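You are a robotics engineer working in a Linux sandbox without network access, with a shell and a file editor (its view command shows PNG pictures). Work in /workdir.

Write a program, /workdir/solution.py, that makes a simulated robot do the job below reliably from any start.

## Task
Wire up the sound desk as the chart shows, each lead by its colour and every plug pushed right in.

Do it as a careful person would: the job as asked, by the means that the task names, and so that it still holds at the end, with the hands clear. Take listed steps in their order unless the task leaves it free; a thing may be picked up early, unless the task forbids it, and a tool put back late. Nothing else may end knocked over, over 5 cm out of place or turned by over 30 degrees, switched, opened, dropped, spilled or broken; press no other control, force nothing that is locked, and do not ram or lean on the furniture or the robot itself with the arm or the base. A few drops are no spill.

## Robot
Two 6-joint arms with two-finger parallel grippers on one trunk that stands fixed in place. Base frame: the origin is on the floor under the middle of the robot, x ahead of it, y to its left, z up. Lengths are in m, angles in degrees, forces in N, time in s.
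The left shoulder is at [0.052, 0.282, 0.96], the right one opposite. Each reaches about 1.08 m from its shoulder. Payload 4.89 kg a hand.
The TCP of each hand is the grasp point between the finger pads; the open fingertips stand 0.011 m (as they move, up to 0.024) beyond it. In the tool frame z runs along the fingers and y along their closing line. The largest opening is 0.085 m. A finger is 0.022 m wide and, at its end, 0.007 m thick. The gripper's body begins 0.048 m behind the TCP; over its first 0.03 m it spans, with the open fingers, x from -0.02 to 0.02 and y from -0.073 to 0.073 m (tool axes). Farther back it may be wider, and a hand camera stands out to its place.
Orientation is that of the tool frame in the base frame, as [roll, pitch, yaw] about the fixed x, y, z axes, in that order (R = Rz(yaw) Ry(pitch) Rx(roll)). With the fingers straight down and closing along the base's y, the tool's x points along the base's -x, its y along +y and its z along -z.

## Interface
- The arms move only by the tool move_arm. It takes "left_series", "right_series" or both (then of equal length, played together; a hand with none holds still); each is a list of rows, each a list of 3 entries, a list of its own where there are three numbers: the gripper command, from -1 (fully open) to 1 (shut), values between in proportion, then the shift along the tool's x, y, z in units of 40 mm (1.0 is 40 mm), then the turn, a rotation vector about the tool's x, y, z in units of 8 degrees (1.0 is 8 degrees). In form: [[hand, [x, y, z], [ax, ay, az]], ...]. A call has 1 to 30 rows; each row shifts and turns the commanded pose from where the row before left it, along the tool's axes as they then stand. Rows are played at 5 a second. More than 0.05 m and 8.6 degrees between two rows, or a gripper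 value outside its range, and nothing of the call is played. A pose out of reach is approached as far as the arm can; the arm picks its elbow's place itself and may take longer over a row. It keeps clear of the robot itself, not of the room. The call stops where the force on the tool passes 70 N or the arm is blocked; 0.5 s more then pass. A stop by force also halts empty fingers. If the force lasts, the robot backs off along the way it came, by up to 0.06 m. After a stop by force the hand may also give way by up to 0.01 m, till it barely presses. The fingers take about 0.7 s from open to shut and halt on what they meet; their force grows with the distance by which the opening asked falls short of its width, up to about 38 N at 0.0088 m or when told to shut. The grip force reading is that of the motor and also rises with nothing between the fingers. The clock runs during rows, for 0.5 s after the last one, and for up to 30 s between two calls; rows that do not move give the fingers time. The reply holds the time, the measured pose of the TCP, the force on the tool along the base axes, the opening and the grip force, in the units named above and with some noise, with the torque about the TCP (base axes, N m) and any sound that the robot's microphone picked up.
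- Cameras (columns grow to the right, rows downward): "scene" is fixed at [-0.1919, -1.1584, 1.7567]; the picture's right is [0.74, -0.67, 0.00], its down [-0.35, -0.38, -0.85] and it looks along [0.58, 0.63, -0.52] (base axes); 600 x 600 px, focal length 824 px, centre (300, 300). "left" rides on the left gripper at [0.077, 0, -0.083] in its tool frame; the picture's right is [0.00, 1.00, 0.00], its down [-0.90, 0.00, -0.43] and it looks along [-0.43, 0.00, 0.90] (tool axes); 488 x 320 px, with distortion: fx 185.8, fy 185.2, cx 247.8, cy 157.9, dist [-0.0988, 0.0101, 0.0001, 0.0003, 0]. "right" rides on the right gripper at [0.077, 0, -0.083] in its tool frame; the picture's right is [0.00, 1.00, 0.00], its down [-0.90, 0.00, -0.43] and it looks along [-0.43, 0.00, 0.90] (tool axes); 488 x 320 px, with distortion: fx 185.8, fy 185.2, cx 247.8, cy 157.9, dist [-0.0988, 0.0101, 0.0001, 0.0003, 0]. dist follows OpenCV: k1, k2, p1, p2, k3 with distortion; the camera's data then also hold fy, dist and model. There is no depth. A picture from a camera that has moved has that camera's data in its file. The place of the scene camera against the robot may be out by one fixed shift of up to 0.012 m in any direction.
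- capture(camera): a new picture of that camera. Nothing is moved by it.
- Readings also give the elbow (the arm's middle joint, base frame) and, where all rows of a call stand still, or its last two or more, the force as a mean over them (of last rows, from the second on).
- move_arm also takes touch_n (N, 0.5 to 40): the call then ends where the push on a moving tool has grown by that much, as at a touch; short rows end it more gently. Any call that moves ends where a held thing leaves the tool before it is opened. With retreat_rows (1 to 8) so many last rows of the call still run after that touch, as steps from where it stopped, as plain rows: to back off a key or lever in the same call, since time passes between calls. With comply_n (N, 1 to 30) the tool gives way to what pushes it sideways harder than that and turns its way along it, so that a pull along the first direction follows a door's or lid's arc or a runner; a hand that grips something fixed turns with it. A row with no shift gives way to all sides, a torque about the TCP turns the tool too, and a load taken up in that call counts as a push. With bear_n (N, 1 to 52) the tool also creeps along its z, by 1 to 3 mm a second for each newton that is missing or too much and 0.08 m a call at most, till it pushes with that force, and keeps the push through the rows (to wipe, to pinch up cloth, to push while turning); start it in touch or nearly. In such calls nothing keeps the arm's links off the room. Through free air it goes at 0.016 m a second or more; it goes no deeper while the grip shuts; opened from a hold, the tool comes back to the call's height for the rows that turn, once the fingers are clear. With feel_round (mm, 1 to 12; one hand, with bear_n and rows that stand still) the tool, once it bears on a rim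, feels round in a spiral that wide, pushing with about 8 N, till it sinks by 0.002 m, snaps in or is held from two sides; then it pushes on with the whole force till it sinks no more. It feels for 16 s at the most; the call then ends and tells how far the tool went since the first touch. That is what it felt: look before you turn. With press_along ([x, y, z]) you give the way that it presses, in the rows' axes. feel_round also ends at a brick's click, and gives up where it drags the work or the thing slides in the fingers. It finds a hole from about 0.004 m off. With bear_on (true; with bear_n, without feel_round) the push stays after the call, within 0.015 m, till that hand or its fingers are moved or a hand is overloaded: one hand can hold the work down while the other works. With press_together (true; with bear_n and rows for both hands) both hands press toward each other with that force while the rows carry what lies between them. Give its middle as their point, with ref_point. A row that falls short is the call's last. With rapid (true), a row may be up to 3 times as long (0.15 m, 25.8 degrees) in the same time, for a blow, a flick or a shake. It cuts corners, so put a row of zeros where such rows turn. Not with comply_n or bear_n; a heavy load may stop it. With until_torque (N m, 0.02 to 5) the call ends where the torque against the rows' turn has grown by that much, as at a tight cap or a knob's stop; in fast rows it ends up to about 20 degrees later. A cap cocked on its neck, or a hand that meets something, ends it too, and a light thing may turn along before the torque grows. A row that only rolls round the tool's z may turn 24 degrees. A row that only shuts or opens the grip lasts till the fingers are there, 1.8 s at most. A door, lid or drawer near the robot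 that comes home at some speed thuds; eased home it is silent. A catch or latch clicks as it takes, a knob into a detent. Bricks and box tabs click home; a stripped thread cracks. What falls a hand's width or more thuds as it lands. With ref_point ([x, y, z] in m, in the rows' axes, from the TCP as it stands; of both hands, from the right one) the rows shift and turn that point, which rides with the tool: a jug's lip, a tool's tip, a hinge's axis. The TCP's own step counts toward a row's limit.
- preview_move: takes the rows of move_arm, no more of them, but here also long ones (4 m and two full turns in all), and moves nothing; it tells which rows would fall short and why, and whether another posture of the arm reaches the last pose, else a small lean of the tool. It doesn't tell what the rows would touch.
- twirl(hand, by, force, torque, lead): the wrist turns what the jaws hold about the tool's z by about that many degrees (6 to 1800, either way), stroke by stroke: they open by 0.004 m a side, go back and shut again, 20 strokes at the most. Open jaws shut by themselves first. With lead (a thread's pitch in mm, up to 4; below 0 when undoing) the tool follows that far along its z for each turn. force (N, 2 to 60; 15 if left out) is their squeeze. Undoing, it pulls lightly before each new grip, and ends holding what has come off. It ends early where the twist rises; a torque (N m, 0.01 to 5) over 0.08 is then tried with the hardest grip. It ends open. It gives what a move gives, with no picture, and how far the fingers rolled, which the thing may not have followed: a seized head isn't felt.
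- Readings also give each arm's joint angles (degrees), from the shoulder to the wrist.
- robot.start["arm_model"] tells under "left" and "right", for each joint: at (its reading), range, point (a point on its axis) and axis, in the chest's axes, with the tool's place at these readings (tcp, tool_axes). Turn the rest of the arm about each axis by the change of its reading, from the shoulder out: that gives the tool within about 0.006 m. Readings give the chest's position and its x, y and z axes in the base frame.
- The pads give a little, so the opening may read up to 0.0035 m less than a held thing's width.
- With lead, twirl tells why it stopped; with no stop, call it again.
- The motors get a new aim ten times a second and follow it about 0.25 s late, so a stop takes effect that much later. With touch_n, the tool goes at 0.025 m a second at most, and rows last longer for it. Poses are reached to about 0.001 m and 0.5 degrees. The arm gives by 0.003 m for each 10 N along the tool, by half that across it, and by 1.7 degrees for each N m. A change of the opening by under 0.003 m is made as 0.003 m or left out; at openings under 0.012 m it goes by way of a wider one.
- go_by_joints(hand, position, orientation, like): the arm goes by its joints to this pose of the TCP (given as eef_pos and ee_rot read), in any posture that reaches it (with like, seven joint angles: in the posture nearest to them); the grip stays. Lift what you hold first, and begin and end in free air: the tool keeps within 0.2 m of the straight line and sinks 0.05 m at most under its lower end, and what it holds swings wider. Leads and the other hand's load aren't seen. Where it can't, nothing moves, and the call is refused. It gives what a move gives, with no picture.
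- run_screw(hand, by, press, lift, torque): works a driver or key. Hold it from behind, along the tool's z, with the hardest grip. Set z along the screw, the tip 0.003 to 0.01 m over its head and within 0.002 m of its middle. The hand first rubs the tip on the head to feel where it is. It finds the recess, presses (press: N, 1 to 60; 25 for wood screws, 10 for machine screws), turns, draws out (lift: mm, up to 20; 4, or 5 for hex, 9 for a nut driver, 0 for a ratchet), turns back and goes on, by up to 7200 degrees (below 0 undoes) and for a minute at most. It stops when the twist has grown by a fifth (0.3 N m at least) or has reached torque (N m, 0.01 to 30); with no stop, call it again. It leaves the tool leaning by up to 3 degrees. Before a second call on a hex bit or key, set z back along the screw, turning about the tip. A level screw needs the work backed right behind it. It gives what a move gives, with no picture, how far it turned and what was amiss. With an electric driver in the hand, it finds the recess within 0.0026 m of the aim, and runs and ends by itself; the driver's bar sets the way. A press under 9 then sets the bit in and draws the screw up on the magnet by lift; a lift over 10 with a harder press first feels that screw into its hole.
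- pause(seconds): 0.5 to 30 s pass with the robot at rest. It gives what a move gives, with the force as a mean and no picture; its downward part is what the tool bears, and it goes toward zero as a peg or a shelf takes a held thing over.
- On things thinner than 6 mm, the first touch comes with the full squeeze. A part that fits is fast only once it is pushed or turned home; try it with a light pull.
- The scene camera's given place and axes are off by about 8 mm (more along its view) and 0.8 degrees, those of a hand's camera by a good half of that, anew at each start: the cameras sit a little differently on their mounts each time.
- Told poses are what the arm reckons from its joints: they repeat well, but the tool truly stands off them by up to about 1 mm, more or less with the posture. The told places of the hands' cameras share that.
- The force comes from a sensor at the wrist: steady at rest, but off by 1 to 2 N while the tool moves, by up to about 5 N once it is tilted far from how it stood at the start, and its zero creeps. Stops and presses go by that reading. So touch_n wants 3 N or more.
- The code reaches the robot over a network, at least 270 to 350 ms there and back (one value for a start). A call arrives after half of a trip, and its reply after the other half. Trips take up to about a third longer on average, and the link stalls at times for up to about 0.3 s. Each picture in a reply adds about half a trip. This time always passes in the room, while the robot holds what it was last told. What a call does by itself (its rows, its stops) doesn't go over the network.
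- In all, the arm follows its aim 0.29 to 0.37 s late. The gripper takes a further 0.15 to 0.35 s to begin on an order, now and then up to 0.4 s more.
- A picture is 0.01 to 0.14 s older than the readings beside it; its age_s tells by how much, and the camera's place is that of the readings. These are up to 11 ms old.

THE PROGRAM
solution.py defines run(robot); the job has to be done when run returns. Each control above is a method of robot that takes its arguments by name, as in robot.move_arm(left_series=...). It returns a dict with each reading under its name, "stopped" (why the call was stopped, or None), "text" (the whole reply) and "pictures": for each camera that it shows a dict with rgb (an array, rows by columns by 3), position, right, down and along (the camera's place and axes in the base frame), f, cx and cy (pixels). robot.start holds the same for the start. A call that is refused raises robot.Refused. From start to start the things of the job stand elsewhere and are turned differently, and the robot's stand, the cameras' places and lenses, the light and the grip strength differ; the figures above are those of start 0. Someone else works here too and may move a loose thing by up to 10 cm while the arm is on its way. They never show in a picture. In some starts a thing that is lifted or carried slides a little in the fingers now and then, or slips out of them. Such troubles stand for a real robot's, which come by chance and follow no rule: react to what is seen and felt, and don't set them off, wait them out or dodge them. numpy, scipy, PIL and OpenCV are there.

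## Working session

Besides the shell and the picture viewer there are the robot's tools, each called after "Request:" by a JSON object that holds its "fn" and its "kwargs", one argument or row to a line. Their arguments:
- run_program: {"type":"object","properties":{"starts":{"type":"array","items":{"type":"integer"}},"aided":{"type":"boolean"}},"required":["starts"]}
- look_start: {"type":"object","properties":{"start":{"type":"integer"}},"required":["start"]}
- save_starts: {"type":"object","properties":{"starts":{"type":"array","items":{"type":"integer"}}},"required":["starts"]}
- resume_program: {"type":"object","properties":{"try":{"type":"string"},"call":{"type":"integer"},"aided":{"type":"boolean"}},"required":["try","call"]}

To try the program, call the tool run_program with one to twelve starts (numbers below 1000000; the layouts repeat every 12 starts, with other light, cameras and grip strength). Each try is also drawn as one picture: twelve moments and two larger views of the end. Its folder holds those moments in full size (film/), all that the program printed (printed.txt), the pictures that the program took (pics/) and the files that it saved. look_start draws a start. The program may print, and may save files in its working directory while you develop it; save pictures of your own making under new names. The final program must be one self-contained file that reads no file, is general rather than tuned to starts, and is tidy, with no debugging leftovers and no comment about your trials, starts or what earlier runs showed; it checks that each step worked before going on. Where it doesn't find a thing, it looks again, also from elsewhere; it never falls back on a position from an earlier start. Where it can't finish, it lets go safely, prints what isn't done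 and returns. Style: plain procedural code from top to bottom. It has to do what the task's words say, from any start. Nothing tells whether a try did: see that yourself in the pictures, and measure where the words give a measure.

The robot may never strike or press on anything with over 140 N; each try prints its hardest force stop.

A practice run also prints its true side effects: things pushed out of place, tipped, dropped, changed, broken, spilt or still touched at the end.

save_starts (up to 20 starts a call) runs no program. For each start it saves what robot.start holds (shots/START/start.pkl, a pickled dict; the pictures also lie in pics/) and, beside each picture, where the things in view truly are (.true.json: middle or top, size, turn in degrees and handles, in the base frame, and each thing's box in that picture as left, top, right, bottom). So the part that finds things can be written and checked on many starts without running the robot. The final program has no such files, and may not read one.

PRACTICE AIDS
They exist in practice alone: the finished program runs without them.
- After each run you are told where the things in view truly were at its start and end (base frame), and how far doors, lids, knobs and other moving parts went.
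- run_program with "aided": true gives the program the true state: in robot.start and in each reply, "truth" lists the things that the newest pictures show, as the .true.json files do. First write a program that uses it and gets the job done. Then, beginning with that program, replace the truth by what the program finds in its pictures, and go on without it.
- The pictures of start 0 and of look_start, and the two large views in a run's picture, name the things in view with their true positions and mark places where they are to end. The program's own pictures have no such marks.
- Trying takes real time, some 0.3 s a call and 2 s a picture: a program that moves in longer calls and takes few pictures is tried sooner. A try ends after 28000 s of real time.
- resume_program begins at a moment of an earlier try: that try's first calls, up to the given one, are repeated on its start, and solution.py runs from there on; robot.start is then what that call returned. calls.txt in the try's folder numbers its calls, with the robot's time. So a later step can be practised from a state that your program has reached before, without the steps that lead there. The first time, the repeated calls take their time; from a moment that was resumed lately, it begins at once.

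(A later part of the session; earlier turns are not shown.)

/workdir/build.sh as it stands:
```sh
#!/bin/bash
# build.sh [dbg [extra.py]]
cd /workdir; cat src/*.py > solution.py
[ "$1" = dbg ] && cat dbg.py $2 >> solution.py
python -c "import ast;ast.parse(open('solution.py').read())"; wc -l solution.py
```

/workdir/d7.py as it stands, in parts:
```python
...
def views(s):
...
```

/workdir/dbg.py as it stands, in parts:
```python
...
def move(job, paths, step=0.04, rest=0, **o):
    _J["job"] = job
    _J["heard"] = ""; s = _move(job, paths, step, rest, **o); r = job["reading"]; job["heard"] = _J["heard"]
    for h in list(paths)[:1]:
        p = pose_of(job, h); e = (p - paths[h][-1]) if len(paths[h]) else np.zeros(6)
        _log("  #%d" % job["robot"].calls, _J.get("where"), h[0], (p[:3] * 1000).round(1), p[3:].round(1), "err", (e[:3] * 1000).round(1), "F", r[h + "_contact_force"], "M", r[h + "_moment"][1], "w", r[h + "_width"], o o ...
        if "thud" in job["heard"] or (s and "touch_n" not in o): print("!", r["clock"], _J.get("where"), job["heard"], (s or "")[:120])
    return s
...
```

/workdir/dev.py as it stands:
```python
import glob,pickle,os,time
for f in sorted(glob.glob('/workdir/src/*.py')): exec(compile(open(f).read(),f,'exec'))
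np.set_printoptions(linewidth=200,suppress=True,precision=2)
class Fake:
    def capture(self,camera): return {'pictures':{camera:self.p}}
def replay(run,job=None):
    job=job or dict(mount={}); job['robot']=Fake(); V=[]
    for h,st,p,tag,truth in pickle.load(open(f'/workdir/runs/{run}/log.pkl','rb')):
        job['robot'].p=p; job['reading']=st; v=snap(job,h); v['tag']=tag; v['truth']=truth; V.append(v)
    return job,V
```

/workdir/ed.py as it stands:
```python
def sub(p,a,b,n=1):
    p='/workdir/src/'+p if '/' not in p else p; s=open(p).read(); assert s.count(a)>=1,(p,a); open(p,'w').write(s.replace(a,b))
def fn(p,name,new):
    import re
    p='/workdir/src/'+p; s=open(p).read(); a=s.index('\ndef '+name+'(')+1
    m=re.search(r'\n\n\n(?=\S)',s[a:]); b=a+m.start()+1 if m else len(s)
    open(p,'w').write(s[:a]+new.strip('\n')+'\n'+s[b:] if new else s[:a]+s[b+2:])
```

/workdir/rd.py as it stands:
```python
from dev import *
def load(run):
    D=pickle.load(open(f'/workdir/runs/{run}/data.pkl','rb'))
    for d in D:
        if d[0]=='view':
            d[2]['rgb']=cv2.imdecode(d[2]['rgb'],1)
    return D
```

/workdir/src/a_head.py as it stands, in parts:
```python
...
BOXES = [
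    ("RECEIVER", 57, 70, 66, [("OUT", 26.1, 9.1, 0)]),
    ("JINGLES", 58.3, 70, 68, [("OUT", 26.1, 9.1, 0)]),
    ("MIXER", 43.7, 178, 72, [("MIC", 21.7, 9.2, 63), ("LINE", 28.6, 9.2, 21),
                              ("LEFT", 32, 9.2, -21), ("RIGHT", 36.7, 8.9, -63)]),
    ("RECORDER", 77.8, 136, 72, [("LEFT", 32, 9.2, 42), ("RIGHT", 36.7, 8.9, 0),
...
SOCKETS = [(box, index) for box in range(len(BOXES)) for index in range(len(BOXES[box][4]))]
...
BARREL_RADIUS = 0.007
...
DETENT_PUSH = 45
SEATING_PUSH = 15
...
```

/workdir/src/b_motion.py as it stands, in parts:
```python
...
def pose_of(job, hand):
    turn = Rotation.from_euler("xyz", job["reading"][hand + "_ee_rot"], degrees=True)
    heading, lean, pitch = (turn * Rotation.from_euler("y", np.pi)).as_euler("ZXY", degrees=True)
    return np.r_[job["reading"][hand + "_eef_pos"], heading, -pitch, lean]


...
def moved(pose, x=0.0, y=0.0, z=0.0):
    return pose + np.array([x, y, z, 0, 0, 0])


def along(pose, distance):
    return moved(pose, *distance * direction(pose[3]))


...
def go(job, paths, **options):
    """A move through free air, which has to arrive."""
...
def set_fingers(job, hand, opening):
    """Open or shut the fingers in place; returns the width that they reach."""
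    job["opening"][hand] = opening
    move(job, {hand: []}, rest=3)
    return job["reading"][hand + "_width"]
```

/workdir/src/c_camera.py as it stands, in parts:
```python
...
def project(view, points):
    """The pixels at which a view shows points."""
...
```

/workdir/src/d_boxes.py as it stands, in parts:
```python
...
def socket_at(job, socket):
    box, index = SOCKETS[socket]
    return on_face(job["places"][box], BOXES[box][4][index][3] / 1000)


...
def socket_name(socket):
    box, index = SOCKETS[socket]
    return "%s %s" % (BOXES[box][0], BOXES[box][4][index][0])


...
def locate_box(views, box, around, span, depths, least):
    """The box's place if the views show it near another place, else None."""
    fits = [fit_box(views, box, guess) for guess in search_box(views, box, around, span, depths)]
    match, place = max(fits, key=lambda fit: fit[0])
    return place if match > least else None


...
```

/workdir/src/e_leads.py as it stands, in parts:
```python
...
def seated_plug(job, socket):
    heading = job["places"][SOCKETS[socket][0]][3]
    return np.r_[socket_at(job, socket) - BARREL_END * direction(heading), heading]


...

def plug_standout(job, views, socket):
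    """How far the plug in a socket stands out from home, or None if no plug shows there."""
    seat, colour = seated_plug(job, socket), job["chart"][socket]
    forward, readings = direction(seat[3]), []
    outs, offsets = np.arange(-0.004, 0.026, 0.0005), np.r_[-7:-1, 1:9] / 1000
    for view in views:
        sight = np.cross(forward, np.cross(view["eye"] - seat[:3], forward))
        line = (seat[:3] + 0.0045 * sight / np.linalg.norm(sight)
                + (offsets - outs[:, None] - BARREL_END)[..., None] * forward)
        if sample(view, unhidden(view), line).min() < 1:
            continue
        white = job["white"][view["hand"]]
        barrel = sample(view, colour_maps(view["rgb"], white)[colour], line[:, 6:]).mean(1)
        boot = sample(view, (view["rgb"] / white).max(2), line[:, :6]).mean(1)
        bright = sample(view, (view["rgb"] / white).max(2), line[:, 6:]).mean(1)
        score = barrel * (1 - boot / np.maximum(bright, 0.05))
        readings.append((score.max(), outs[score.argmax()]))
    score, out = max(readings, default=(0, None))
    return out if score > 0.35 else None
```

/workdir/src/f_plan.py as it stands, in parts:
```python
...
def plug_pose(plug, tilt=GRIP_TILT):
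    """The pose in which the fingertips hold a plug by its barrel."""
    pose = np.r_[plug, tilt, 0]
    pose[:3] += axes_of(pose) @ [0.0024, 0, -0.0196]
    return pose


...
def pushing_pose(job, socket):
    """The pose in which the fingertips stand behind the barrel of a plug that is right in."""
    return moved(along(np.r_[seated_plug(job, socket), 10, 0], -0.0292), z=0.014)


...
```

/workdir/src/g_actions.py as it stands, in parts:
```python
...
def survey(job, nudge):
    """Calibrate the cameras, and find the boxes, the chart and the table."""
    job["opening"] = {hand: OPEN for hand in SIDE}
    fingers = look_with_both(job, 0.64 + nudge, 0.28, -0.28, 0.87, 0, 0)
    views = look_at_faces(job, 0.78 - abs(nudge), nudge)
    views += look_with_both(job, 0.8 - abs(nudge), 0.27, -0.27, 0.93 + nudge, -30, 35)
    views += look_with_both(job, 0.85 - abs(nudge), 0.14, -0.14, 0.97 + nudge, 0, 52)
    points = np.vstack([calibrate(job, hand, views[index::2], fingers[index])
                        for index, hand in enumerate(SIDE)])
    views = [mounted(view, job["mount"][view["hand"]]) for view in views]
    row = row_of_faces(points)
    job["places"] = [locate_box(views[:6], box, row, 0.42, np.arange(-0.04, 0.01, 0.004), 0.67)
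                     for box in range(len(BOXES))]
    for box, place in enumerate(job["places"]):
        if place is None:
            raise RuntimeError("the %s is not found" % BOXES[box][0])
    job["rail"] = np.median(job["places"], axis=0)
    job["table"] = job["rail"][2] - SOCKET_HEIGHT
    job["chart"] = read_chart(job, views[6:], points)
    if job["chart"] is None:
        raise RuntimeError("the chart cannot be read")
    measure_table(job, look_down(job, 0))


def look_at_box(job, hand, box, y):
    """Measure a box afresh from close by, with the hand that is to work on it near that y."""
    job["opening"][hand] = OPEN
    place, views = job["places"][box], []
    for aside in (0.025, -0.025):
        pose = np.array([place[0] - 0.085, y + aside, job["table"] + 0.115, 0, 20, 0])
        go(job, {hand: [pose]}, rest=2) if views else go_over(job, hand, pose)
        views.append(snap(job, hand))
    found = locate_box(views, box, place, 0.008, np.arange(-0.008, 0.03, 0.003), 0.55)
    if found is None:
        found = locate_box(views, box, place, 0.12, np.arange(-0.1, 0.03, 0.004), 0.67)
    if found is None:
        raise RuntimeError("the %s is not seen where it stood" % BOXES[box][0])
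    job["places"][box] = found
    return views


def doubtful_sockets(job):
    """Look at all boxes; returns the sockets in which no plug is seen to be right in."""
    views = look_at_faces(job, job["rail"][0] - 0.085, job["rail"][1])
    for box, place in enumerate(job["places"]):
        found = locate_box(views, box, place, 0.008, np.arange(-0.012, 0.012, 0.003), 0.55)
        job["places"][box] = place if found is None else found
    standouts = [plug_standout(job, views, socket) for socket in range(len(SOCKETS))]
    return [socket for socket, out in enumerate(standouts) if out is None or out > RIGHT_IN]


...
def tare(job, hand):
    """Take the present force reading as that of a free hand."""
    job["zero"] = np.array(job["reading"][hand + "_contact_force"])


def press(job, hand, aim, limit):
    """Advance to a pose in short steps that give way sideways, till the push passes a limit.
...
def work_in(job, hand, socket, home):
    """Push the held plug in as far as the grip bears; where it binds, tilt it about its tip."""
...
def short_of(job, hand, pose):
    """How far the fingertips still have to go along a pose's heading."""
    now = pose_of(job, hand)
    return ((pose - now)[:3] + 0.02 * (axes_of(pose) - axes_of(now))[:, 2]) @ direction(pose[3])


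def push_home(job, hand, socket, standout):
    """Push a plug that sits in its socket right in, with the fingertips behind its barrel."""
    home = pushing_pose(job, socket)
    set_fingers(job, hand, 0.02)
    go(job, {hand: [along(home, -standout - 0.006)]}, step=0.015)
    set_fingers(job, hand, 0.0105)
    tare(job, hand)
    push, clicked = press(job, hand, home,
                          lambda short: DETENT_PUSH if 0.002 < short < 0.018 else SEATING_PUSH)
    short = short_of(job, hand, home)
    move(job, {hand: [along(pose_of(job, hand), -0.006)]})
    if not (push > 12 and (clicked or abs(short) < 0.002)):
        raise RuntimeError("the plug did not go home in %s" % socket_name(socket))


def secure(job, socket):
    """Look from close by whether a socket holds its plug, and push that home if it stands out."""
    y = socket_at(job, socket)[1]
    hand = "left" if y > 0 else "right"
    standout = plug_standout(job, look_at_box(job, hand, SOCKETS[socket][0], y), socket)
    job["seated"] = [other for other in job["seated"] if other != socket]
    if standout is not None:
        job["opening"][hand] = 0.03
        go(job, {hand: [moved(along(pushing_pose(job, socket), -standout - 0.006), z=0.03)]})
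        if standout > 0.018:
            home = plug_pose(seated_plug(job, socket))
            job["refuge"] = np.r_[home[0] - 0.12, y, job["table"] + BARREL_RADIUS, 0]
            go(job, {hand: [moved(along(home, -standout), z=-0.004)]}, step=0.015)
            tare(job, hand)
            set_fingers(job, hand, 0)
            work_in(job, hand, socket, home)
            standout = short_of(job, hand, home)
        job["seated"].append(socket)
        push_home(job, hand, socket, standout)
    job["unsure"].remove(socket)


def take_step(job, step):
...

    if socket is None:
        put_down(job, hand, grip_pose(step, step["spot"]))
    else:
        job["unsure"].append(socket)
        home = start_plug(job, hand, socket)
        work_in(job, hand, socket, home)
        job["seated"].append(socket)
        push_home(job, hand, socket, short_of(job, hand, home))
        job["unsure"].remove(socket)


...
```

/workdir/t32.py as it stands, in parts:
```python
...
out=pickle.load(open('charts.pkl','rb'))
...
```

```bash
cd /workdir && python - <<'E'
from ed import *
sub('g_actions.py','''    job["places"] = [locate_box(views[:6], box, row, 0.42, np.arange(-0.04, 0.01, 0.004), 0.67)
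                     for box in range(len(BOXES))]
    for box, place in enumerate(job["places"]):
        if place is None:
            raise RuntimeError("the %s is not found" % BOXES[box][0])
''','''    job["places"] = []
    for box, (name, _, width, _, _) in enumerate(BOXES):
        place = locate_box(views[:6], box, row, 0.42, np.arange(-0.06, 0.01, 0.004), 0.58)
        if place is None or any(abs(place[1] - other[1]) < (width + BOXES[index][2]) / 2000 - 0.015
                                for index, other in enumerate(job["places"])):
            raise RuntimeError("the %s is not found" % name)
        job["places"].append(place)
''')
E
cat > t37.py <<'E'
from rd import *
import multiprocessing as mp,inspect
src=open('src/e_leads.py').read(); src=src[src.index('def plug_standout'):].replace('return out if score > 0.35 else None','return score,out')
exec(src)
def one(r):
    D=load(r); V=[d for d in D if d[0]=='view']; F=[d for d in V if d[1]=='doubtful_sockets'][:6]
    if not F: return r,None
    job=dict(F[-1][3]); views=[d[2] for d in F]; job['places']=list(job['places'])
    for box, place in enumerate(job["places"]):
        found = locate_box(views, box, place, 0.008, np.arange(-0.012, 0.012, 0.003), 0.55)
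        job["places"][box] = place if found is None else found
    full=[plug_standout(job,views,s)[0] for s in range(10)]
    # empty sockets seen in the close looks
    e=[]
    L=[d for d in V if d[1]=='look_at_box']
    for a,b in zip(L[::2],L[1::2]):
        j=dict(b[3]); y=(a[2]['tcp'][1]+b[2]['tcp'][1])/2
        for s in range(10):
            if abs(socket_at(j,s)[1]-y)<0.05:
                e.append((s in j['seated'],plug_standout(j,[a[2],b[2]],s)[0]))
    return r,np.array(full,float),'close seated min %.2f'%min(x for k,x in e if k),'empty max %.2f'%max(x for k,x in e if not k)
with mp.Pool(4) as p:
    for r in p.imap(one,[r.split('/')[1] for r in sorted(glob.glob('runs/02[25]*/data.pkl'))]): print(*r)
E
OMP_NUM_THREADS=1 python t37.py
```

```text
022_start24 [0.85 0.77 0.82 0.69 0.73 0.74 0.71 0.73 0.7  0.8 ] close seated min 0.64 empty max 0.29
022_start26 [0.79 0.66 0.78 0.66 0.72 0.73 0.78 0.78 0.76 0.71] close seated min 0.62 empty max 0.48
022_start31 None
022_start32 [0.79 0.73 0.76 0.63 0.78 0.75 0.73 0.73 0.7  0.72] close seated min 0.62 empty max 0.15
022_start33 [0.82 0.73 0.79 0.66 0.69 0.74 0.73 0.74 0.7  0.79] close seated min 0.63 empty max 0.25
022_start34 [0.81 0.73 0.8  0.65 0.74 0.76 0.71 0.74 0.72 0.76] close seated min 0.61 empty max 0.26
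025_start108 [0.86 0.75 0.8  0.69 0.73 0.76 0.87 0.87 0.85 0.82] close seated min 0.63 empty max 0.24
025_start109 [0.78 0.66 0.73 0.63 0.7  0.73 0.75 0.73 0.68 0.76] close seated min 0.63 empty max 0.27
025_start110 [ 0.84  0.8   0.82  0.72  0.78  0.78  0.71  0.75  0.7  -0.  ] close seated min -0.00 empty max 0.53
025_start111 [0.82 0.69 0.81 0.66 0.71 0.73 0.78 0.74 0.7  0.76] close seated min 0.62 empty max 0.20
025_start112 [0.82 0.79 0.81 0.69 0.74 0.77 0.73 0.76 0.71 0.81] close seated min 0.62 empty max 0.28
025_start113 [0.85 0.82 0.8  0.71 0.73 0.74 0.73 0.74 0.7  0.73] close seated min 0.64 empty max 0.23
025_start114 [0.79 0.73 0.81 0.74 0.81 0.76 0.73 0.75 0.7  0.78] close seated min 0.64 empty max 0.13
025_start115 [0.8  0.73 0.8  0.65 0.76 0.76 0.76 0.75 0.74 0.79] close seated min 0.63 empty max 0.16
025_start116 [0.8  0.7  0.78 0.64 0.74 0.75 0.72 0.72 0.71 0.75] close seated min 0.63 empty max 0.19
025_start117 [0.84 0.78 0.83 0.7  0.81 0.82 0.74 0.74 0.7  0.69] close seated min 0.62 empty max 0.23
025_start118 [0.82 0.7  0.79 0.71 0.75 0.75 0.79 0.77 0.73 0.75] close seated min 0.63 empty max 0.16
025_start119 [0.81 0.75 0.83 0.72 0.78 0.78 0.79 0.82 0.78 0.78] close seated min 0.62 empty max 0.22
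```

```bash
cd /workdir && cat > t38.py <<'E'
from rd import *
src=open('src/e_leads.py').read(); src=src[src.index('def plug_standout'):].replace('return out if score > 0.35 else None','return score,out')
exec(src); ims=[]
for r in ('022_start26','025_start110','024_start38','024_start42','023_start42','024_start46'):
    D=load(r); L=[d for d in D if d[0]=='view' and d[1]=='look_at_box']
    for a,b in zip(L[::2],L[1::2]):
        j=dict(b[3]); y=(a[2]['tcp'][1]+b[2]['tcp'][1])/2
        for s in range(10):
            if abs(socket_at(j,s)[1]-y)<0.05 and s not in j['seated']:
                sc=plug_standout(j,[a[2],b[2]],s)
                if sc[0]>0.3:
                    print(r,s,sc,a[2]['call']); v=a[2]; x,yy=project(v,socket_at(j,s))
                    ims.append(cv2.resize(cv2.getRectSubPix(v['rgb'],(130,100),(float(x),float(yy)-20))[::-1,::-1,::-1],None,fx=2.5,fy=2.5))
cv2.imwrite('v/a.png',np.hstack(ims[:4]))
E
python t38.py
```

```text
022_start26 4 (np.float64(0.33501987876587264), np.float64(0.025500000000000002)) 26
022_start26 4 (np.float64(0.48261998177592574), np.float64(0.025500000000000002)) 120
025_start110 4 (np.float64(0.5320168596856132), np.float64(0.0245)) 26
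025_start110 4 (np.float64(0.32437806514689055), np.float64(0.025500000000000002)) 176
024_start38 4 (np.float64(0.5053239352156845), np.float64(0.025500000000000002)) 26
024_start38 4 (np.float64(0.36475095597101204), np.float64(0.025500000000000002)) 374
024_start38 4 (np.float64(0.3275040279341446), np.float64(0.025500000000000002)) 392
```

View /workdir/v/a.png

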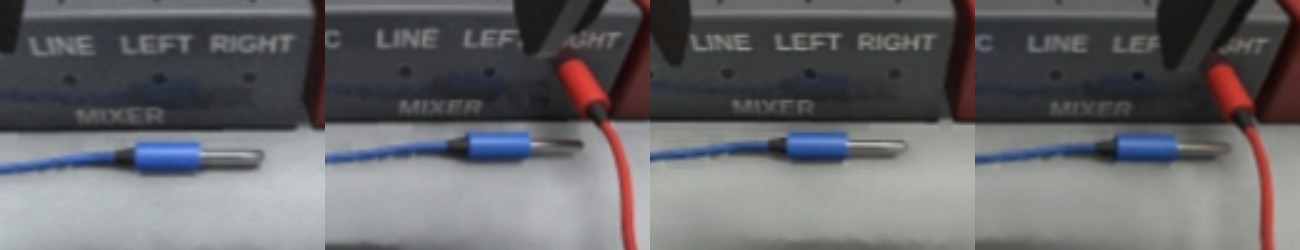

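```bash
cd /workdir && python - <<'E'
from ed import *
fn('g_actions.py','push_home','''
def push_home(job, hand, socket, standout):
    """Push a plug right in, with the fingertips behind its barrel; the socket may prove empty."""
    home = pushing_pose(job, socket)
    job["seated"].append(socket)
    set_fingers(job, hand, 0.02)
    go(job, {hand: [along(home, -standout - 0.006)]}, step=0.015)
    set_fingers(job, hand, 0.0105)
    tare(job, hand)
    push, clicked = press(job, hand, home,
                          lambda short: DETENT_PUSH if 0.002 < short < 0.018 else SEATING_PUSH)
    short = short_of(job, hand, home)
    move(job, {hand: [along(pose_of(job, hand), -0.006)]})
    if push < 3 and not clicked:
        job["seated"].remove(socket)
    elif not (push > 12 and (clicked or abs(short) < 0.002)):
        raise RuntimeError("the plug did not go home in %s" % socket_name(socket))
    job["unsure"].remove(socket)
''')
fn('g_actions.py','secure','''
def secure(job, socket):
    """Look from close by whether a socket holds its plug, and push that home if it stands out."""
    y = socket_at(job, socket)[1]
    hand = "left" if y > 0 else "right"
    standout = plug_standout(job, look_at_box(job, hand, SOCKETS[socket][0], y), socket)
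    job["seated"] = [other for other in job["seated"] if other != socket]
    if standout is None:
        job["unsure"].remove(socket)
        return
    job["opening"][hand] = 0.03
    go(job, {hand: [moved(along(pushing_pose(job, socket), -standout - 0.006), z=0.03)]})
    if standout > 0.018:
        home = plug_pose(seated_plug(job, socket))
        job["refuge"] = np.r_[home[0] - 0.12, y, job["table"] + BARREL_RADIUS, 0]
        go(job, {hand: [moved(along(home, -standout), z=-0.004)]}, step=0.015)
        tare(job, hand)
        if set_fingers(job, hand, 0) > 0.01:
            work_in(job, hand, socket, home)
            standout = short_of(job, hand, home)
    push_home(job, hand, socket, standout)
''')
sub('g_actions.py','''        job["seated"].append(socket)
        push_home(job, hand, socket, short_of(job, hand, home))
        job["unsure"].remove(socket)
''','''        push_home(job, hand, socket, short_of(job, hand, home))
''')
sub('e_leads.py','score > 0.35','score > 0.42')
E
./build.sh dbg; awk 'length>100' src/*.py
```

```text
1364 solution.py
```

Request:
{"fn": "run_program", "kwargs": {
  "starts": [1202,2405,3611,4814,5003,6118,7207,8320,9433,10546,11654,12763]
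}}

```text
start 1202: the program ran to its end; ended at 1194 s after 606 calls; force stops 0; side effects: none; picture: runs/026_start1202/film.png
truly, at the start (base frame, m): yellow lead middle [0.856, -0.325, 0.747]; yellow plug middle [0.796, -0.145, 0.747], turned 0.0 degrees; yellow plug middle [0.897, -0.51, 0.747], turned -172.0 degrees; green lead middle [0.721, 0.209, 0.743]; green plug middle [0.724, 0.397, 0.747], turned -170.0 degrees; green plug middle [0.683, 0.022, 0.747], turned -7.0 degrees; blue lead middle [0.841, 0.177, 0.743]; blue plug middle [0.844, 0.37, 0.747], turned 179.0 degrees; blue plug middle [0.84, -0.016, 0.747], turned 0.0 degrees; red lead middle [0.657, -0.234, 0.743]; red plug middle [0.629, -0.042, 0.747], turned 8.0 degrees; red plug middle [0.682, -0.425, 0.747], turned -173.0 degrees; purple lead middle [0.707, 0.21, 0.745]; purple plug middle [0.68, 0.402, 0.747], turned -175.0 degrees; purple plug middle [0.745, 0.021, 0.747], turned 13.0 degrees; wireless receiver middle [0.915, 0.242, 0.802], turned -84.0 degrees
truly, at the end (base frame, m): yellow lead middle [0.759, 0.172, 0.76]; yellow plug middle [0.861, 0.245, 0.774], turned -92.0 degrees; yellow plug middle [0.861, 0.082, 0.774], turned -89.0 degrees; green lead middle [0.756, 0.088, 0.757]; green plug middle [0.861, 0.153, 0.774], turned -91.0 degrees; green plug middle [0.861, 0.04, 0.774], turned -163.0 degrees; blue lead middle [0.754, -0.061, 0.76]; blue plug middle [0.861, -0.105, 0.774], turned 90.0 degrees; blue plug middle [0.861, -0.002, 0.774], turned 91.0 degrees; red lead middle [0.754, -0.087, 0.758]; red plug middle [0.861, -0.044, 0.774], turned -88.0 degrees; red plug middle [0.861, -0.147, 0.774], turned -91.0 degrees; purple lead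 middle [0.755, -0.253, 0.757]; purple plug middle [0.858, -0.292, 0.774], turned 94.0 degrees; purple plug middle [0.861, -0.189, 0.774], turned -93.0 degrees
! 141.8 push_home  stopped in row 1 (right hand): the held thing left the tool; the commanded pose is now the measured one
! 1047.1 push_home  stopped in row 1 (left hand): the held thing left the tool; the commanded pose is now the measured one
! 1074.9 press  stopped in row 1 (left hand): the held thing left the tool; the commanded pose is now the measured one
All plugs are in.
seated 10 steps 13 clock 1193.9

start 2405: the program ran to its end; ended at 1069 s after 556 calls; force stops 0; side effects: none; picture: runs/026_start2405/film.png
truly, at the start (base frame, m): yellow lead middle [0.806, -0.271, 0.743]; yellow plug middle [0.815, -0.078, 0.747], turned -2.0 degrees; yellow plug middle [0.795, -0.464, 0.747], turned 176.0 degrees; green lead middle [0.667, 0.199, 0.743]; green plug middle [0.688, 0.39, 0.747], turned -3.0 degrees; green plug middle [0.646, 0.007, 0.747], turned 133.0 degrees; blue lead middle [0.82, 0.265, 0.743]; blue plug middle [0.808, 0.458, 0.747], turned -177.0 degrees; blue plug middle [0.833, 0.073, 0.747], turned 4.0 degrees; red lead middle [0.66, -0.257, 0.743]; red plug middle [0.702, -0.068, 0.747], turned -12.0 degrees; red plug middle [0.615, -0.444, 0.747], turned 166.0 degrees; purple lead middle [0.773, 0.207, 0.743]; purple plug middle [0.75, 0.398, 0.747], turned 7.0 degrees; purple plug middle [0.794, 0.015, 0.747], turned -174.0 degrees; studio speaker middle [0.92, -0.263, 0.808], turned -90.0 degrees
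truly, at the end (base frame, m): yellow lead middle [0.758, 0.165, 0.76]; yellow plug middle [0.861, 0.235, 0.774], turned -92.0 degrees; yellow plug middle [0.861, 0.082, 0.774], turned -86.0 degrees; green lead middle [0.756, 0.087, 0.757]; green plug middle [0.861, 0.152, 0.774], turned -91.0 degrees; green plug middle [0.861, 0.04, 0.774], turned 102.0 degrees; blue lead middle [0.755, -0.064, 0.76]; blue plug middle [0.861, -0.105, 0.774], turned 88.0 degrees; blue plug middle [0.861, -0.002, 0.774], turned 90.0 degrees; red lead middle [0.755, -0.088, 0.757]; red plug middle [0.861, -0.147, 0.774], turned 83.0 degrees; red plug middle [0.861, -0.044, 0.774], turned -92.0 degrees; purple lead middle [0.754, -0.233, 0.758]; purple plug middle [0.861, -0.263, 0.774], turned 97.0 degrees; purple plug middle [0.861, -0.189, 0.774], turned -89.0 degrees
All plugs are in.
seated 10 steps 12 clock 1068.5

start 3611: the program ran to its end; ended at 1105 s after 564 calls; force stops 0; side effects: none; picture: runs/026_start3611/film.png
truly, at the start (base frame, m): yellow lead middle [0.786, -0.394, 0.743]; yellow plug middle [0.77, -0.201, 0.747], turned 5.0 degrees; yellow plug middle [0.8, -0.586, 0.747], turned -176.0 degrees; green lead middle [0.657, 0.041, 0.743]; green plug middle [0.699, 0.229, 0.747], turned -9.0 degrees; green plug middle [0.615, -0.147, 0.747], turned 127.0 degrees; blue lead middle [0.804, 0.038, 0.743]; blue plug middle [0.802, 0.231, 0.747], turned -180.0 degrees; blue plug middle [0.808, -0.155, 0.747], turned 1.0 degrees; red lead middle [0.701, -0.278, 0.743]; red plug middle [0.71, -0.085, 0.747], turned -2.0 degrees; red plug middle [0.691, -0.47, 0.747], turned 177.0 degrees; purple lead middle [0.764, 0.157, 0.743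]; purple plug middle [0.773, 0.349, 0.747], turned -2.0 degrees; purple plug middle [0.753, -0.036, 0.747], turned 176.0 degrees
truly, at the end (base frame, m): yellow lead middle [0.758, 0.064, 0.76]; yellow plug middle [0.861, 0.135, 0.774], turned -91.0 degrees; yellow plug middle [0.861, -0.018, 0.774], turned -91.0 degrees; green lead middle [0.756, -0.013, 0.757]; green plug middle [0.861, 0.052, 0.774], turned -90.0 degrees; green plug middle [0.861, -0.06, 0.774], turned -96.0 degrees; blue lead middle [0.755, -0.161, 0.759]; blue plug middle [0.861, -0.102, 0.774], turned -89.0 degrees; blue plug middle [0.861, -0.205, 0.774], turned 90.0 degrees; red lead middle [0.755, -0.188, 0.757]; red plug middle [0.861, -0.247, 0.774], turned 89.0 degrees; red plug middle [0.861, -0.144, 0.774], turned -98.0 degrees; purple lead middle [0.754, -0.334, 0.758]; purple plug middle [0.861, -0.363, 0.774], turned -97.0 degrees; purple plug middle [0.861, -0.289, 0.774], turned -91.0 degrees; studio speaker middle [0.921, -0.363, 0.808], turned -90.0 degrees
! 772.1 push_home  stopped in row 1 (right hand): the held thing left the tool; the commanded pose is now the measured one
All plugs are in.
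seated 10 steps 12 clock 1105.0

start 4814: the program ran to its end; ended at 1190 s after 615 calls; force stops 0; side effects: none; picture: runs/026_start4814/film.png
truly, at the start (base frame, m): yellow lead middle [0.856, -0.325, 0.747]; yellow plug middle [0.796, -0.145, 0.747], turned 0.0 degrees; yellow plug middle [0.897, -0.51, 0.747], turned -172.0 degrees; green lead middle [0.721, 0.209, 0.743]; green plug middle [0.724, 0.397, 0.747], turned -170.0 degrees; green plug middle [0.683, 0.022, 0.747], turned -7.0 degrees; blue lead middle [0.841, 0.177, 0.743]; blue plug middle [0.844, 0.37, 0.747], turned 179.0 degrees; blue plug middle [0.84, -0.016, 0.747], turned 0.0 degrees; red lead middle [0.657, -0.234, 0.743]; red plug middle [0.629, -0.042, 0.747], turned 8.0 degrees; red plug middle [0.682, -0.425, 0.747], turned -173.0 degrees; purple lead middle [0.707, 0.21, 0.745]; purple plug middle [0.68, 0.402, 0.747], turned -175.0 degrees; purple plug middle [0.745, 0.021, 0.747], turned 13.0 degrees; studio speaker middle [0.901, -0.265, 0.81], turned -87.0 degrees
truly, at the end (base frame, m): yellow lead middle [0.757, 0.169, 0.761]; yellow plug middle [0.859, 0.241, 0.774], turned 108.0 degrees; yellow plug middle [0.861, 0.082, 0.774], turned -90.0 degrees; green lead middle [0.755, 0.088, 0.757]; green plug middle [0.861, 0.152, 0.774], turned -90.0 degrees; green plug middle [0.861, 0.04, 0.774], turned -93.0 degrees; blue lead middle [0.754, -0.061, 0.76]; blue plug middle [0.861, -0.105, 0.774], turned 89.0 degrees; blue plug middle [0.861, -0.002, 0.774], turned 90.0 degrees; red lead middle [0.754, -0.087, 0.758]; red plug middle [0.861, -0.044, 0.774], turned -88.0 degrees; red plug middle [0.861, -0.147, 0.774], turned -91.0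 degrees; purple lead middle [0.755, -0.256, 0.757]; purple plug middle [0.858, -0.297, 0.774], turned 95.0 degrees; purple plug middle [0.861, -0.189, 0.774], turned 158.0 degrees
All plugs are in.
seated 10 steps 13 clock 1190.1

start 5003: the program ran to its end; ended at 1111 s after 581 calls; force stops 0; side effects: none; picture: runs/026_start5003/film.png
truly, at the start (base frame, m): yellow lead middle [0.786, -0.394, 0.743]; yellow plug middle [0.77, -0.201, 0.747], turned 5.0 degrees; yellow plug middle [0.8, -0.586, 0.747], turned -176.0 degrees; green lead middle [0.657, 0.041, 0.743]; green plug middle [0.699, 0.229, 0.747], turned -9.0 degrees; green plug middle [0.615, -0.147, 0.747], turned 127.0 degrees; blue lead middle [0.804, 0.038, 0.743]; blue plug middle [0.802, 0.231, 0.747], turned -180.0 degrees; blue plug middle [0.808, -0.155, 0.747], turned 1.0 degrees; red lead middle [0.701, -0.278, 0.743]; red plug middle [0.71, -0.085, 0.747], turned -2.0 degrees; red plug middle [0.691, -0.47, 0.747], turned 177.0 degrees; purple lead middle [0.764, 0.157, 0.743]; purple plug middle [0.773, 0.349, 0.747], turned -2.0 degrees; purple plug middle [0.753, -0.036, 0.747], turned 176.0 degrees
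truly, at the end (base frame, m): yellow lead middle [0.758, 0.065, 0.76]; yellow plug middle [0.861, 0.135, 0.774], turned -91.0 degrees; yellow plug middle [0.861, -0.018, 0.774], turned -91.0 degrees; green lead middle [0.756, -0.013, 0.758]; green plug middle [0.861, 0.052, 0.774], turned -90.0 degrees; green plug middle [0.861, -0.06, 0.774], turned -93.0 degrees; blue lead middle [0.755, -0.16, 0.759]; blue plug middle [0.861, -0.102, 0.774], turned -89.0 degrees; blue plug middle [0.861, -0.205, 0.774], turned -83.0 degrees; red lead middle [0.755, -0.188, 0.757]; red plug middle [0.861, -0.247, 0.774], turned 89.0 degrees; red plug middle [0.861, -0.144, 0.774], turned -95.0 degrees; purple lead middle [0.754, -0.333, 0.758]; purple plug middle [0.861, -0.363, 0.774], turned 92.0 degrees; purple plug middle [0.861, -0.289, 0.774], turned -92.0 degrees; studio speaker middle [0.921, -0.363, 0.808], turned -90.0 degrees
Setback: the right hand fell short of its aim
All plugs are in.
seated 10 steps 13 clock 1111.3

start 6118: the program ran to its end; ended at 1057 s after 551 calls; force stops 0; side effects: none; picture: runs/026_start6118/film.png
truly, at the start (base frame, m): yellow lead middle [0.821, -0.163, 0.743]; yellow plug middle [0.786, 0.027, 0.747], turned 11.0 degrees; yellow plug middle [0.853, -0.353, 0.747], turned -171.0 degrees; green lead middle [0.614, 0.224, 0.743]; green plug middle [0.605, 0.417, 0.747], turned 6.0 degrees; green plug middle [0.623, 0.032, 0.747], turned 142.0 degrees; blue lead middle [0.847, 0.328, 0.743]; blue plug middle [0.892, 0.516, 0.747], turned 167.0 degrees; blue plug middle [0.807, 0.139, 0.747], turned -12.0 degrees; red lead middle [0.685, -0.171, 0.743]; red plug middle [0.707, 0.021, 0.747], turned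 -6.0 degrees; red plug middle [0.662, -0.362, 0.747], turned 173.0 degrees; purple lead middle [0.79, 0.349, 0.743]; purple plug middle [0.823, 0.539, 0.747], turned -10.0 degrees; purple plug middle [0.754, 0.159, 0.747], turned 169.0 degrees; studio speaker middle [0.92, -0.163, 0.808], turned -90.0 degrees
truly, at the end (base frame, m): yellow lead middle [0.757, 0.262, 0.761]; yellow plug middle [0.861, 0.182, 0.774], turned -87.0 degrees; yellow plug middle [0.861, 0.33, 0.774], turned 86.0 degrees; green lead middle [0.755, 0.188, 0.758]; green plug middle [0.861, 0.14, 0.774], turned 51.0 degrees; green plug middle [0.861, 0.252, 0.774], turned 90.0 degrees; blue lead middle [0.755, 0.038, 0.759]; blue plug middle [0.861, 0.098, 0.774], turned 89.0 degrees; blue plug middle [0.861, -0.005, 0.774], turned -92.0 degrees; red lead middle [0.755, 0.012, 0.757]; red plug middle [0.861, -0.047, 0.774], turned 89.0 degrees; red plug middle [0.861, 0.056, 0.774], turned -102.0 degrees; purple lead middle [0.754, -0.132, 0.758]; purple plug middle [0.861, -0.163, 0.774], turned -102.0 degrees; purple plug middle [0.861, -0.089, 0.774], turned -90.0 degrees
All plugs are in.
seated 10 steps 12 clock 1056.6

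start 7207: the program ran to its end; ended at 1099 s after 575 calls; force stops 0; side effects: none; picture: runs/026_start7207/film.png
truly, at the start (base frame, m): yellow lead middle [0.791, -0.287, 0.743]; yellow plug middle [0.789, -0.094, 0.747], turned 1.0 degrees; yellow plug middle [0.791, -0.48, 0.747], turned 180.0 degrees; green lead middle [0.688, 0.13, 0.743]; green plug middle [0.71, 0.322, 0.747], turned -4.0 degrees; green plug middle [0.665, -0.061, 0.747], turned 133.0 degrees; blue lead middle [0.845, 0.252, 0.743]; blue plug middle [0.867, 0.444, 0.747], turned 166.0 degrees; blue plug middle [0.844, 0.059, 0.747], turned 5.0 degrees; red lead middle [0.727, -0.217, 0.743]; red plug middle [0.717, -0.024, 0.747], turned 3.0 degrees; red plug middle [0.735, -0.409, 0.747], turned -178.0 degrees; purple lead middle [0.804, 0.092, 0.743]; purple plug middle [0.779, 0.283, 0.747], turned 7.0 degrees; purple plug middle [0.83, -0.1, 0.747], turned -174.0 degrees; studio speaker middle [0.913, -0.269, 0.808], turned -91.0 degrees
truly, at the end (base frame, m): yellow lead middle [0.757, 0.163, 0.76]; yellow plug middle [0.861, 0.23, 0.774], turned -91.0 degrees; yellow plug middle [0.861, 0.082, 0.774], turned 94.0 degrees; green lead middle [0.756, 0.086, 0.757]; green plug middle [0.861, 0.152, 0.774], turned -90.0 degrees; green plug middle [0.861, 0.04, 0.774], turned 101.0 degrees; blue lead middle [0.755, -0.064, 0.76]; blue plug middle [0.861, -0.105, 0.774], turned -71.0 degrees; blue plug middle [0.861, -0.002, 0.774], turned 90.0 degrees; red lead middle [0.754, -0.088, 0.758]; red plug middle [0.861, -0.044, 0.774], turned -88.0 degrees; red plug middle [0.861, -0.147, 0.774], turned -90.0 degrees; purple lead middle [0.753, -0.237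, 0.759]; purple plug middle [0.861, -0.189, 0.774], turned -91.0 degrees; purple plug middle [0.861, -0.269, 0.774], turned -89.0 degrees
All plugs are in.
seated 10 steps 12 clock 1099.2

start 8320: the program ran to its end; ended at 1226 s after 627 calls; force stops 0; side effects: none; picture: runs/026_start8320/film.png
truly, at the start (base frame, m): yellow lead middle [0.866, -0.37, 0.743]; yellow plug middle [0.828, -0.18, 0.747], turned 12.0 degrees; yellow plug middle [0.903, -0.559, 0.747], turned -169.0 degrees; green lead middle [0.691, 0.147, 0.743]; green plug middle [0.702, 0.339, 0.747], turned 0.0 degrees; green plug middle [0.681, -0.046, 0.747], turned 136.0 degrees; blue lead middle [0.82, 0.155, 0.743]; blue plug middle [0.828, 0.348, 0.747], turned 178.0 degrees; blue plug middle [0.815, -0.037, 0.747], turned -1.0 degrees; red lead middle [0.63, -0.25, 0.743]; red plug middle [0.632, -0.057, 0.747], turned 0.0 degrees; red plug middle [0.626, -0.443, 0.747], turned 179.0 degrees; purple lead middle [0.773, 0.118, 0.743]; purple plug middle [0.764, 0.311, 0.747], turned 3.0 degrees; purple plug middle [0.781, -0.075, 0.747], turned -178.0 degrees; studio speaker middle [0.92, -0.313, 0.808], turned -90.0 degrees
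truly, at the end (base frame, m): yellow lead middle [0.757, 0.112, 0.759]; yellow plug middle [0.861, 0.18, 0.774], turned -89.0 degrees; yellow plug middle [0.861, 0.032, 0.774], turned -92.0 degrees; green lead middle [0.756, 0.037, 0.757]; green plug middle [0.861, 0.102, 0.774], turned -91.0 degrees; green plug middle [0.861, -0.01, 0.774], turned 103.0 degrees; blue lead middle [0.754, -0.112, 0.759]; blue plug middle [0.861, -0.155, 0.774], turned 89.0 degrees; blue plug middle [0.861, -0.052, 0.774], turned 91.0 degrees; red lead middle [0.755, -0.138, 0.757]; red plug middle [0.861, -0.197, 0.774], turned 87.0 degrees; red plug middle [0.861, -0.094, 0.774], turned -93.0 degrees; purple lead middle [0.753, -0.283, 0.758]; purple plug middle [0.861, -0.239, 0.774], turned -88.0 degrees; purple plug middle [0.861, -0.313, 0.774], turned -89.0 degrees; studio speaker middle [0.921, -0.313, 0.808], turned -90.0 degrees
Setback: the plug did not go home in MIXER MIC
All plugs are in.
seated 10 steps 13 clock 1225.8

start 9433: the program ran to its end; ended at 1039 s after 570 calls; force stops 0; side effects: none; picture: runs/026_start9433/film.png
truly, at the start (base frame, m): yellow lead middle [0.8, -0.255, 0.743]; yellow plug middle [0.805, -0.062, 0.747], turned -1.0 degrees; yellow plug middle [0.792, -0.448, 0.747], turned 178.0 degrees; green lead middle [0.652, 0.196, 0.743]; green plug middle [0.66, 0.389, 0.747], turned 1.0 degrees; green plug middle [0.644, 0.003, 0.747], turned 137.0 degrees; blue lead middle [0.83, 0.16, 0.743]; blue plug middle [0.823, 0.352, 0.747], turned -178.0 degrees; blue plug middle [0.839, -0.033, 0.747], turned 3.0 degrees; red lead middle [0.612, -0.166, 0.743]; red plug middle [0.605, 0.027, 0.747], turned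 2.0 degrees; red plug middle [0.617, -0.359, 0.747], turned -179.0 degrees; purple lead middle [0.765, 0.123, 0.743]; purple plug middle [0.771, 0.316, 0.747], turned -1.0 degrees; purple plug middle [0.757, -0.07, 0.747], turned 177.0 degrees
truly, at the end (base frame, m): yellow lead middle [0.757, 0.164, 0.76]; yellow plug middle [0.861, 0.23, 0.774], turned -90.0 degrees; yellow plug middle [0.861, 0.082, 0.774], turned -94.0 degrees; green lead middle [0.756, 0.087, 0.757]; green plug middle [0.861, 0.152, 0.774], turned -90.0 degrees; green plug middle [0.861, 0.04, 0.774], turned 94.0 degrees; blue lead middle [0.754, -0.061, 0.76]; blue plug middle [0.86, -0.105, 0.774], turned 89.0 degrees; blue plug middle [0.861, -0.002, 0.774], turned 89.0 degrees; red lead middle [0.754, -0.087, 0.758]; red plug middle [0.861, -0.044, 0.774], turned -88.0 degrees; red plug middle [0.861, -0.147, 0.774], turned -90.0 degrees; purple lead middle [0.753, -0.235, 0.759]; purple plug middle [0.861, -0.189, 0.774], turned -91.0 degrees; purple plug middle [0.861, -0.263, 0.774], turned -86.0 degrees
All plugs are in.
seated 10 steps 12 clock 1038.9

start 10546: the program ran to its end; ended at 1038 s after 537 calls; force stops 0; side effects: none; picture: runs/026_start10546/film.png
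truly, at the start (base frame, m): yellow lead middle [0.821, -0.163, 0.743]; yellow plug middle [0.786, 0.027, 0.747], turned 11.0 degrees; yellow plug middle [0.853, -0.353, 0.747], turned -171.0 degrees; green lead middle [0.614, 0.224, 0.743]; green plug middle [0.605, 0.417, 0.747], turned 6.0 degrees; green plug middle [0.623, 0.032, 0.747], turned 142.0 degrees; blue lead middle [0.847, 0.328, 0.743]; blue plug middle [0.892, 0.516, 0.747], turned 167.0 degrees; blue plug middle [0.807, 0.139, 0.747], turned -12.0 degrees; red lead middle [0.685, -0.171, 0.743]; red plug middle [0.707, 0.021, 0.747], turned -6.0 degrees; red plug middle [0.662, -0.362, 0.747], turned 173.0 degrees; purple lead middle [0.79, 0.349, 0.743]; purple plug middle [0.823, 0.539, 0.747], turned -10.0 degrees; purple plug middle [0.754, 0.159, 0.747], turned 169.0 degrees; studio speaker middle [0.92, -0.163, 0.808], turned -90.0 degrees
truly, at the end (base frame, m): yellow lead middle [0.757, 0.262, 0.761]; yellow plug middle [0.861, 0.182, 0.774], turned -88.0 degrees; yellow plug middle [0.861, 0.33, 0.774], turned 86.0 degrees; green lead middle [0.755, 0.188, 0.758]; green plug middle [0.861, 0.14, 0.774], turned -66.0 degrees; green plug middle [0.861, 0.252, 0.774], turned 90.0 degrees; blue lead middle [0.755, 0.039, 0.759]; blue plug middle [0.861, 0.098, 0.774], turned 89.0 degrees; blue plug middle [0.861, -0.005, 0.774], turned -93.0 degrees; red lead middle [0.755, 0.012, 0.758]; red plug middle [0.861, -0.047, 0.774], turned 71.0 degrees; red plug middle [0.861, 0.056, 0.774], turned -92.0 degrees; purple lead middle [0.754, -0.133, 0.758]; purple plug middle [0.861, -0.163, 0.774], turned 92.0 degrees; purple plug middle [0.861, -0.089, 0.774], turned -92.0 degrees
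All plugs are in.
seated 10 steps 12 clock 1037.7

start 11654: the program ran to its end; ended at 1008 s after 569 calls; force stops 0; side effects: none; picture: runs/026_start11654/film.png
truly, at the start (base frame, m): yellow lead middle [0.856, -0.325, 0.747]; yellow plug middle [0.796, -0.145, 0.747], turned 0.0 degrees; yellow plug middle [0.897, -0.51, 0.747], turned -172.0 degrees; green lead middle [0.721, 0.209, 0.743]; green plug middle [0.724, 0.397, 0.747], turned -170.0 degrees; green plug middle [0.683, 0.022, 0.747], turned -7.0 degrees; blue lead middle [0.841, 0.177, 0.743]; blue plug middle [0.844, 0.37, 0.747], turned 179.0 degrees; blue plug middle [0.84, -0.016, 0.747], turned 0.0 degrees; red lead middle [0.657, -0.234, 0.743]; red plug middle [0.629, -0.042, 0.747], turned 8.0 degrees; red plug middle [0.682, -0.425, 0.747], turned -173.0 degrees; purple lead middle [0.707, 0.21, 0.745]; purple plug middle [0.68, 0.402, 0.747], turned -175.0 degrees; purple plug middle [0.745, 0.021, 0.747], turned 13.0 degrees
truly, at the end (base frame, m): yellow lead middle [0.759, 0.173, 0.761]; yellow plug middle [0.861, 0.246, 0.774], turned -94.0 degrees; yellow plug middle [0.861, 0.082, 0.774], turned -90.0 degrees; green lead middle [0.756, 0.088, 0.757]; green plug middle [0.861, 0.153, 0.774], turned -90.0 degrees; green plug middle [0.861, 0.04, 0.774], turned -93.0 degrees; blue lead middle [0.754, -0.061, 0.76]; blue plug middle [0.861, -0.105, 0.774], turned 89.0 degrees; blue plug middle [0.861, -0.002, 0.774], turned 90.0 degrees; red lead middle [0.754, -0.087, 0.759]; red plug middle [0.861, -0.044, 0.774], turned -89.0 degrees; red plug middle [0.861, -0.147, 0.774], turned -90.0 degrees; purple lead middle [0.755, -0.257, 0.758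]; purple plug middle [0.857, -0.299, 0.774], turned 99.0 degrees; purple plug middle [0.861, -0.189, 0.774], turned 91.0 degrees
! 922.3 press  stopped in row 1 (left hand): the held thing left the tool; the commanded pose is now the measured one
All plugs are in.
seated 10 steps 11 clock 1008.3

start 12763: the program ran to its end; ended at 1057 s after 559 calls; force stops 0; side effects: none; picture: runs/026_start12763/film.png
truly, at the start (base frame, m): yellow lead middle [0.791, -0.287, 0.743]; yellow plug middle [0.789, -0.094, 0.747], turned 1.0 degrees; yellow plug middle [0.791, -0.48, 0.747], turned 180.0 degrees; green lead middle [0.688, 0.13, 0.743]; green plug middle [0.71, 0.322, 0.747], turned -4.0 degrees; green plug middle [0.665, -0.061, 0.747], turned 133.0 degrees; blue lead middle [0.845, 0.252, 0.743]; blue plug middle [0.867, 0.444, 0.747], turned 166.0 degrees; blue plug middle [0.844, 0.059, 0.747], turned 5.0 degrees; red lead middle [0.727, -0.217, 0.743]; red plug middle [0.717, -0.024, 0.747], turned 3.0 degrees; red plug middle [0.735, -0.409, 0.747], turned -178.0 degrees; purple lead middle [0.804, 0.092, 0.743]; purple plug middle [0.779, 0.283, 0.747], turned 7.0 degrees; purple plug middle [0.83, -0.1, 0.747], turned -174.0 degrees; studio speaker middle [0.913, -0.269, 0.808], turned -91.0 degrees
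truly, at the end (base frame, m): yellow lead middle [0.757, 0.163, 0.76]; yellow plug middle [0.861, 0.23, 0.774], turned -91.0 degrees; yellow plug middle [0.861, 0.082, 0.774], turned 104.0 degrees; green lead middle [0.756, 0.087, 0.757]; green plug middle [0.861, 0.152, 0.774], turned -91.0 degrees; green plug middle [0.861, 0.04, 0.774], turned 100.0 degrees; blue lead middle [0.755, -0.064, 0.76]; blue plug middle [0.861, -0.105, 0.774], turned 85.0 degrees; blue plug middle [0.861, -0.002, 0.774], turned 90.0 degrees; red lead middle [0.754, -0.088, 0.758]; red plug middle [0.861, -0.044, 0.774], turned -83.0 degrees; red plug middle [0.861, -0.147, 0.774], turned -91.0 degrees; purple lead middle [0.753, -0.238, 0.759]; purple plug middle [0.861, -0.189, 0.774], turned -89.0 degrees; purple plug middle [0.861, -0.269, 0.774], turned -89.0 degrees
All plugs are in.
seated 10 steps 12 clock 1057.2
```

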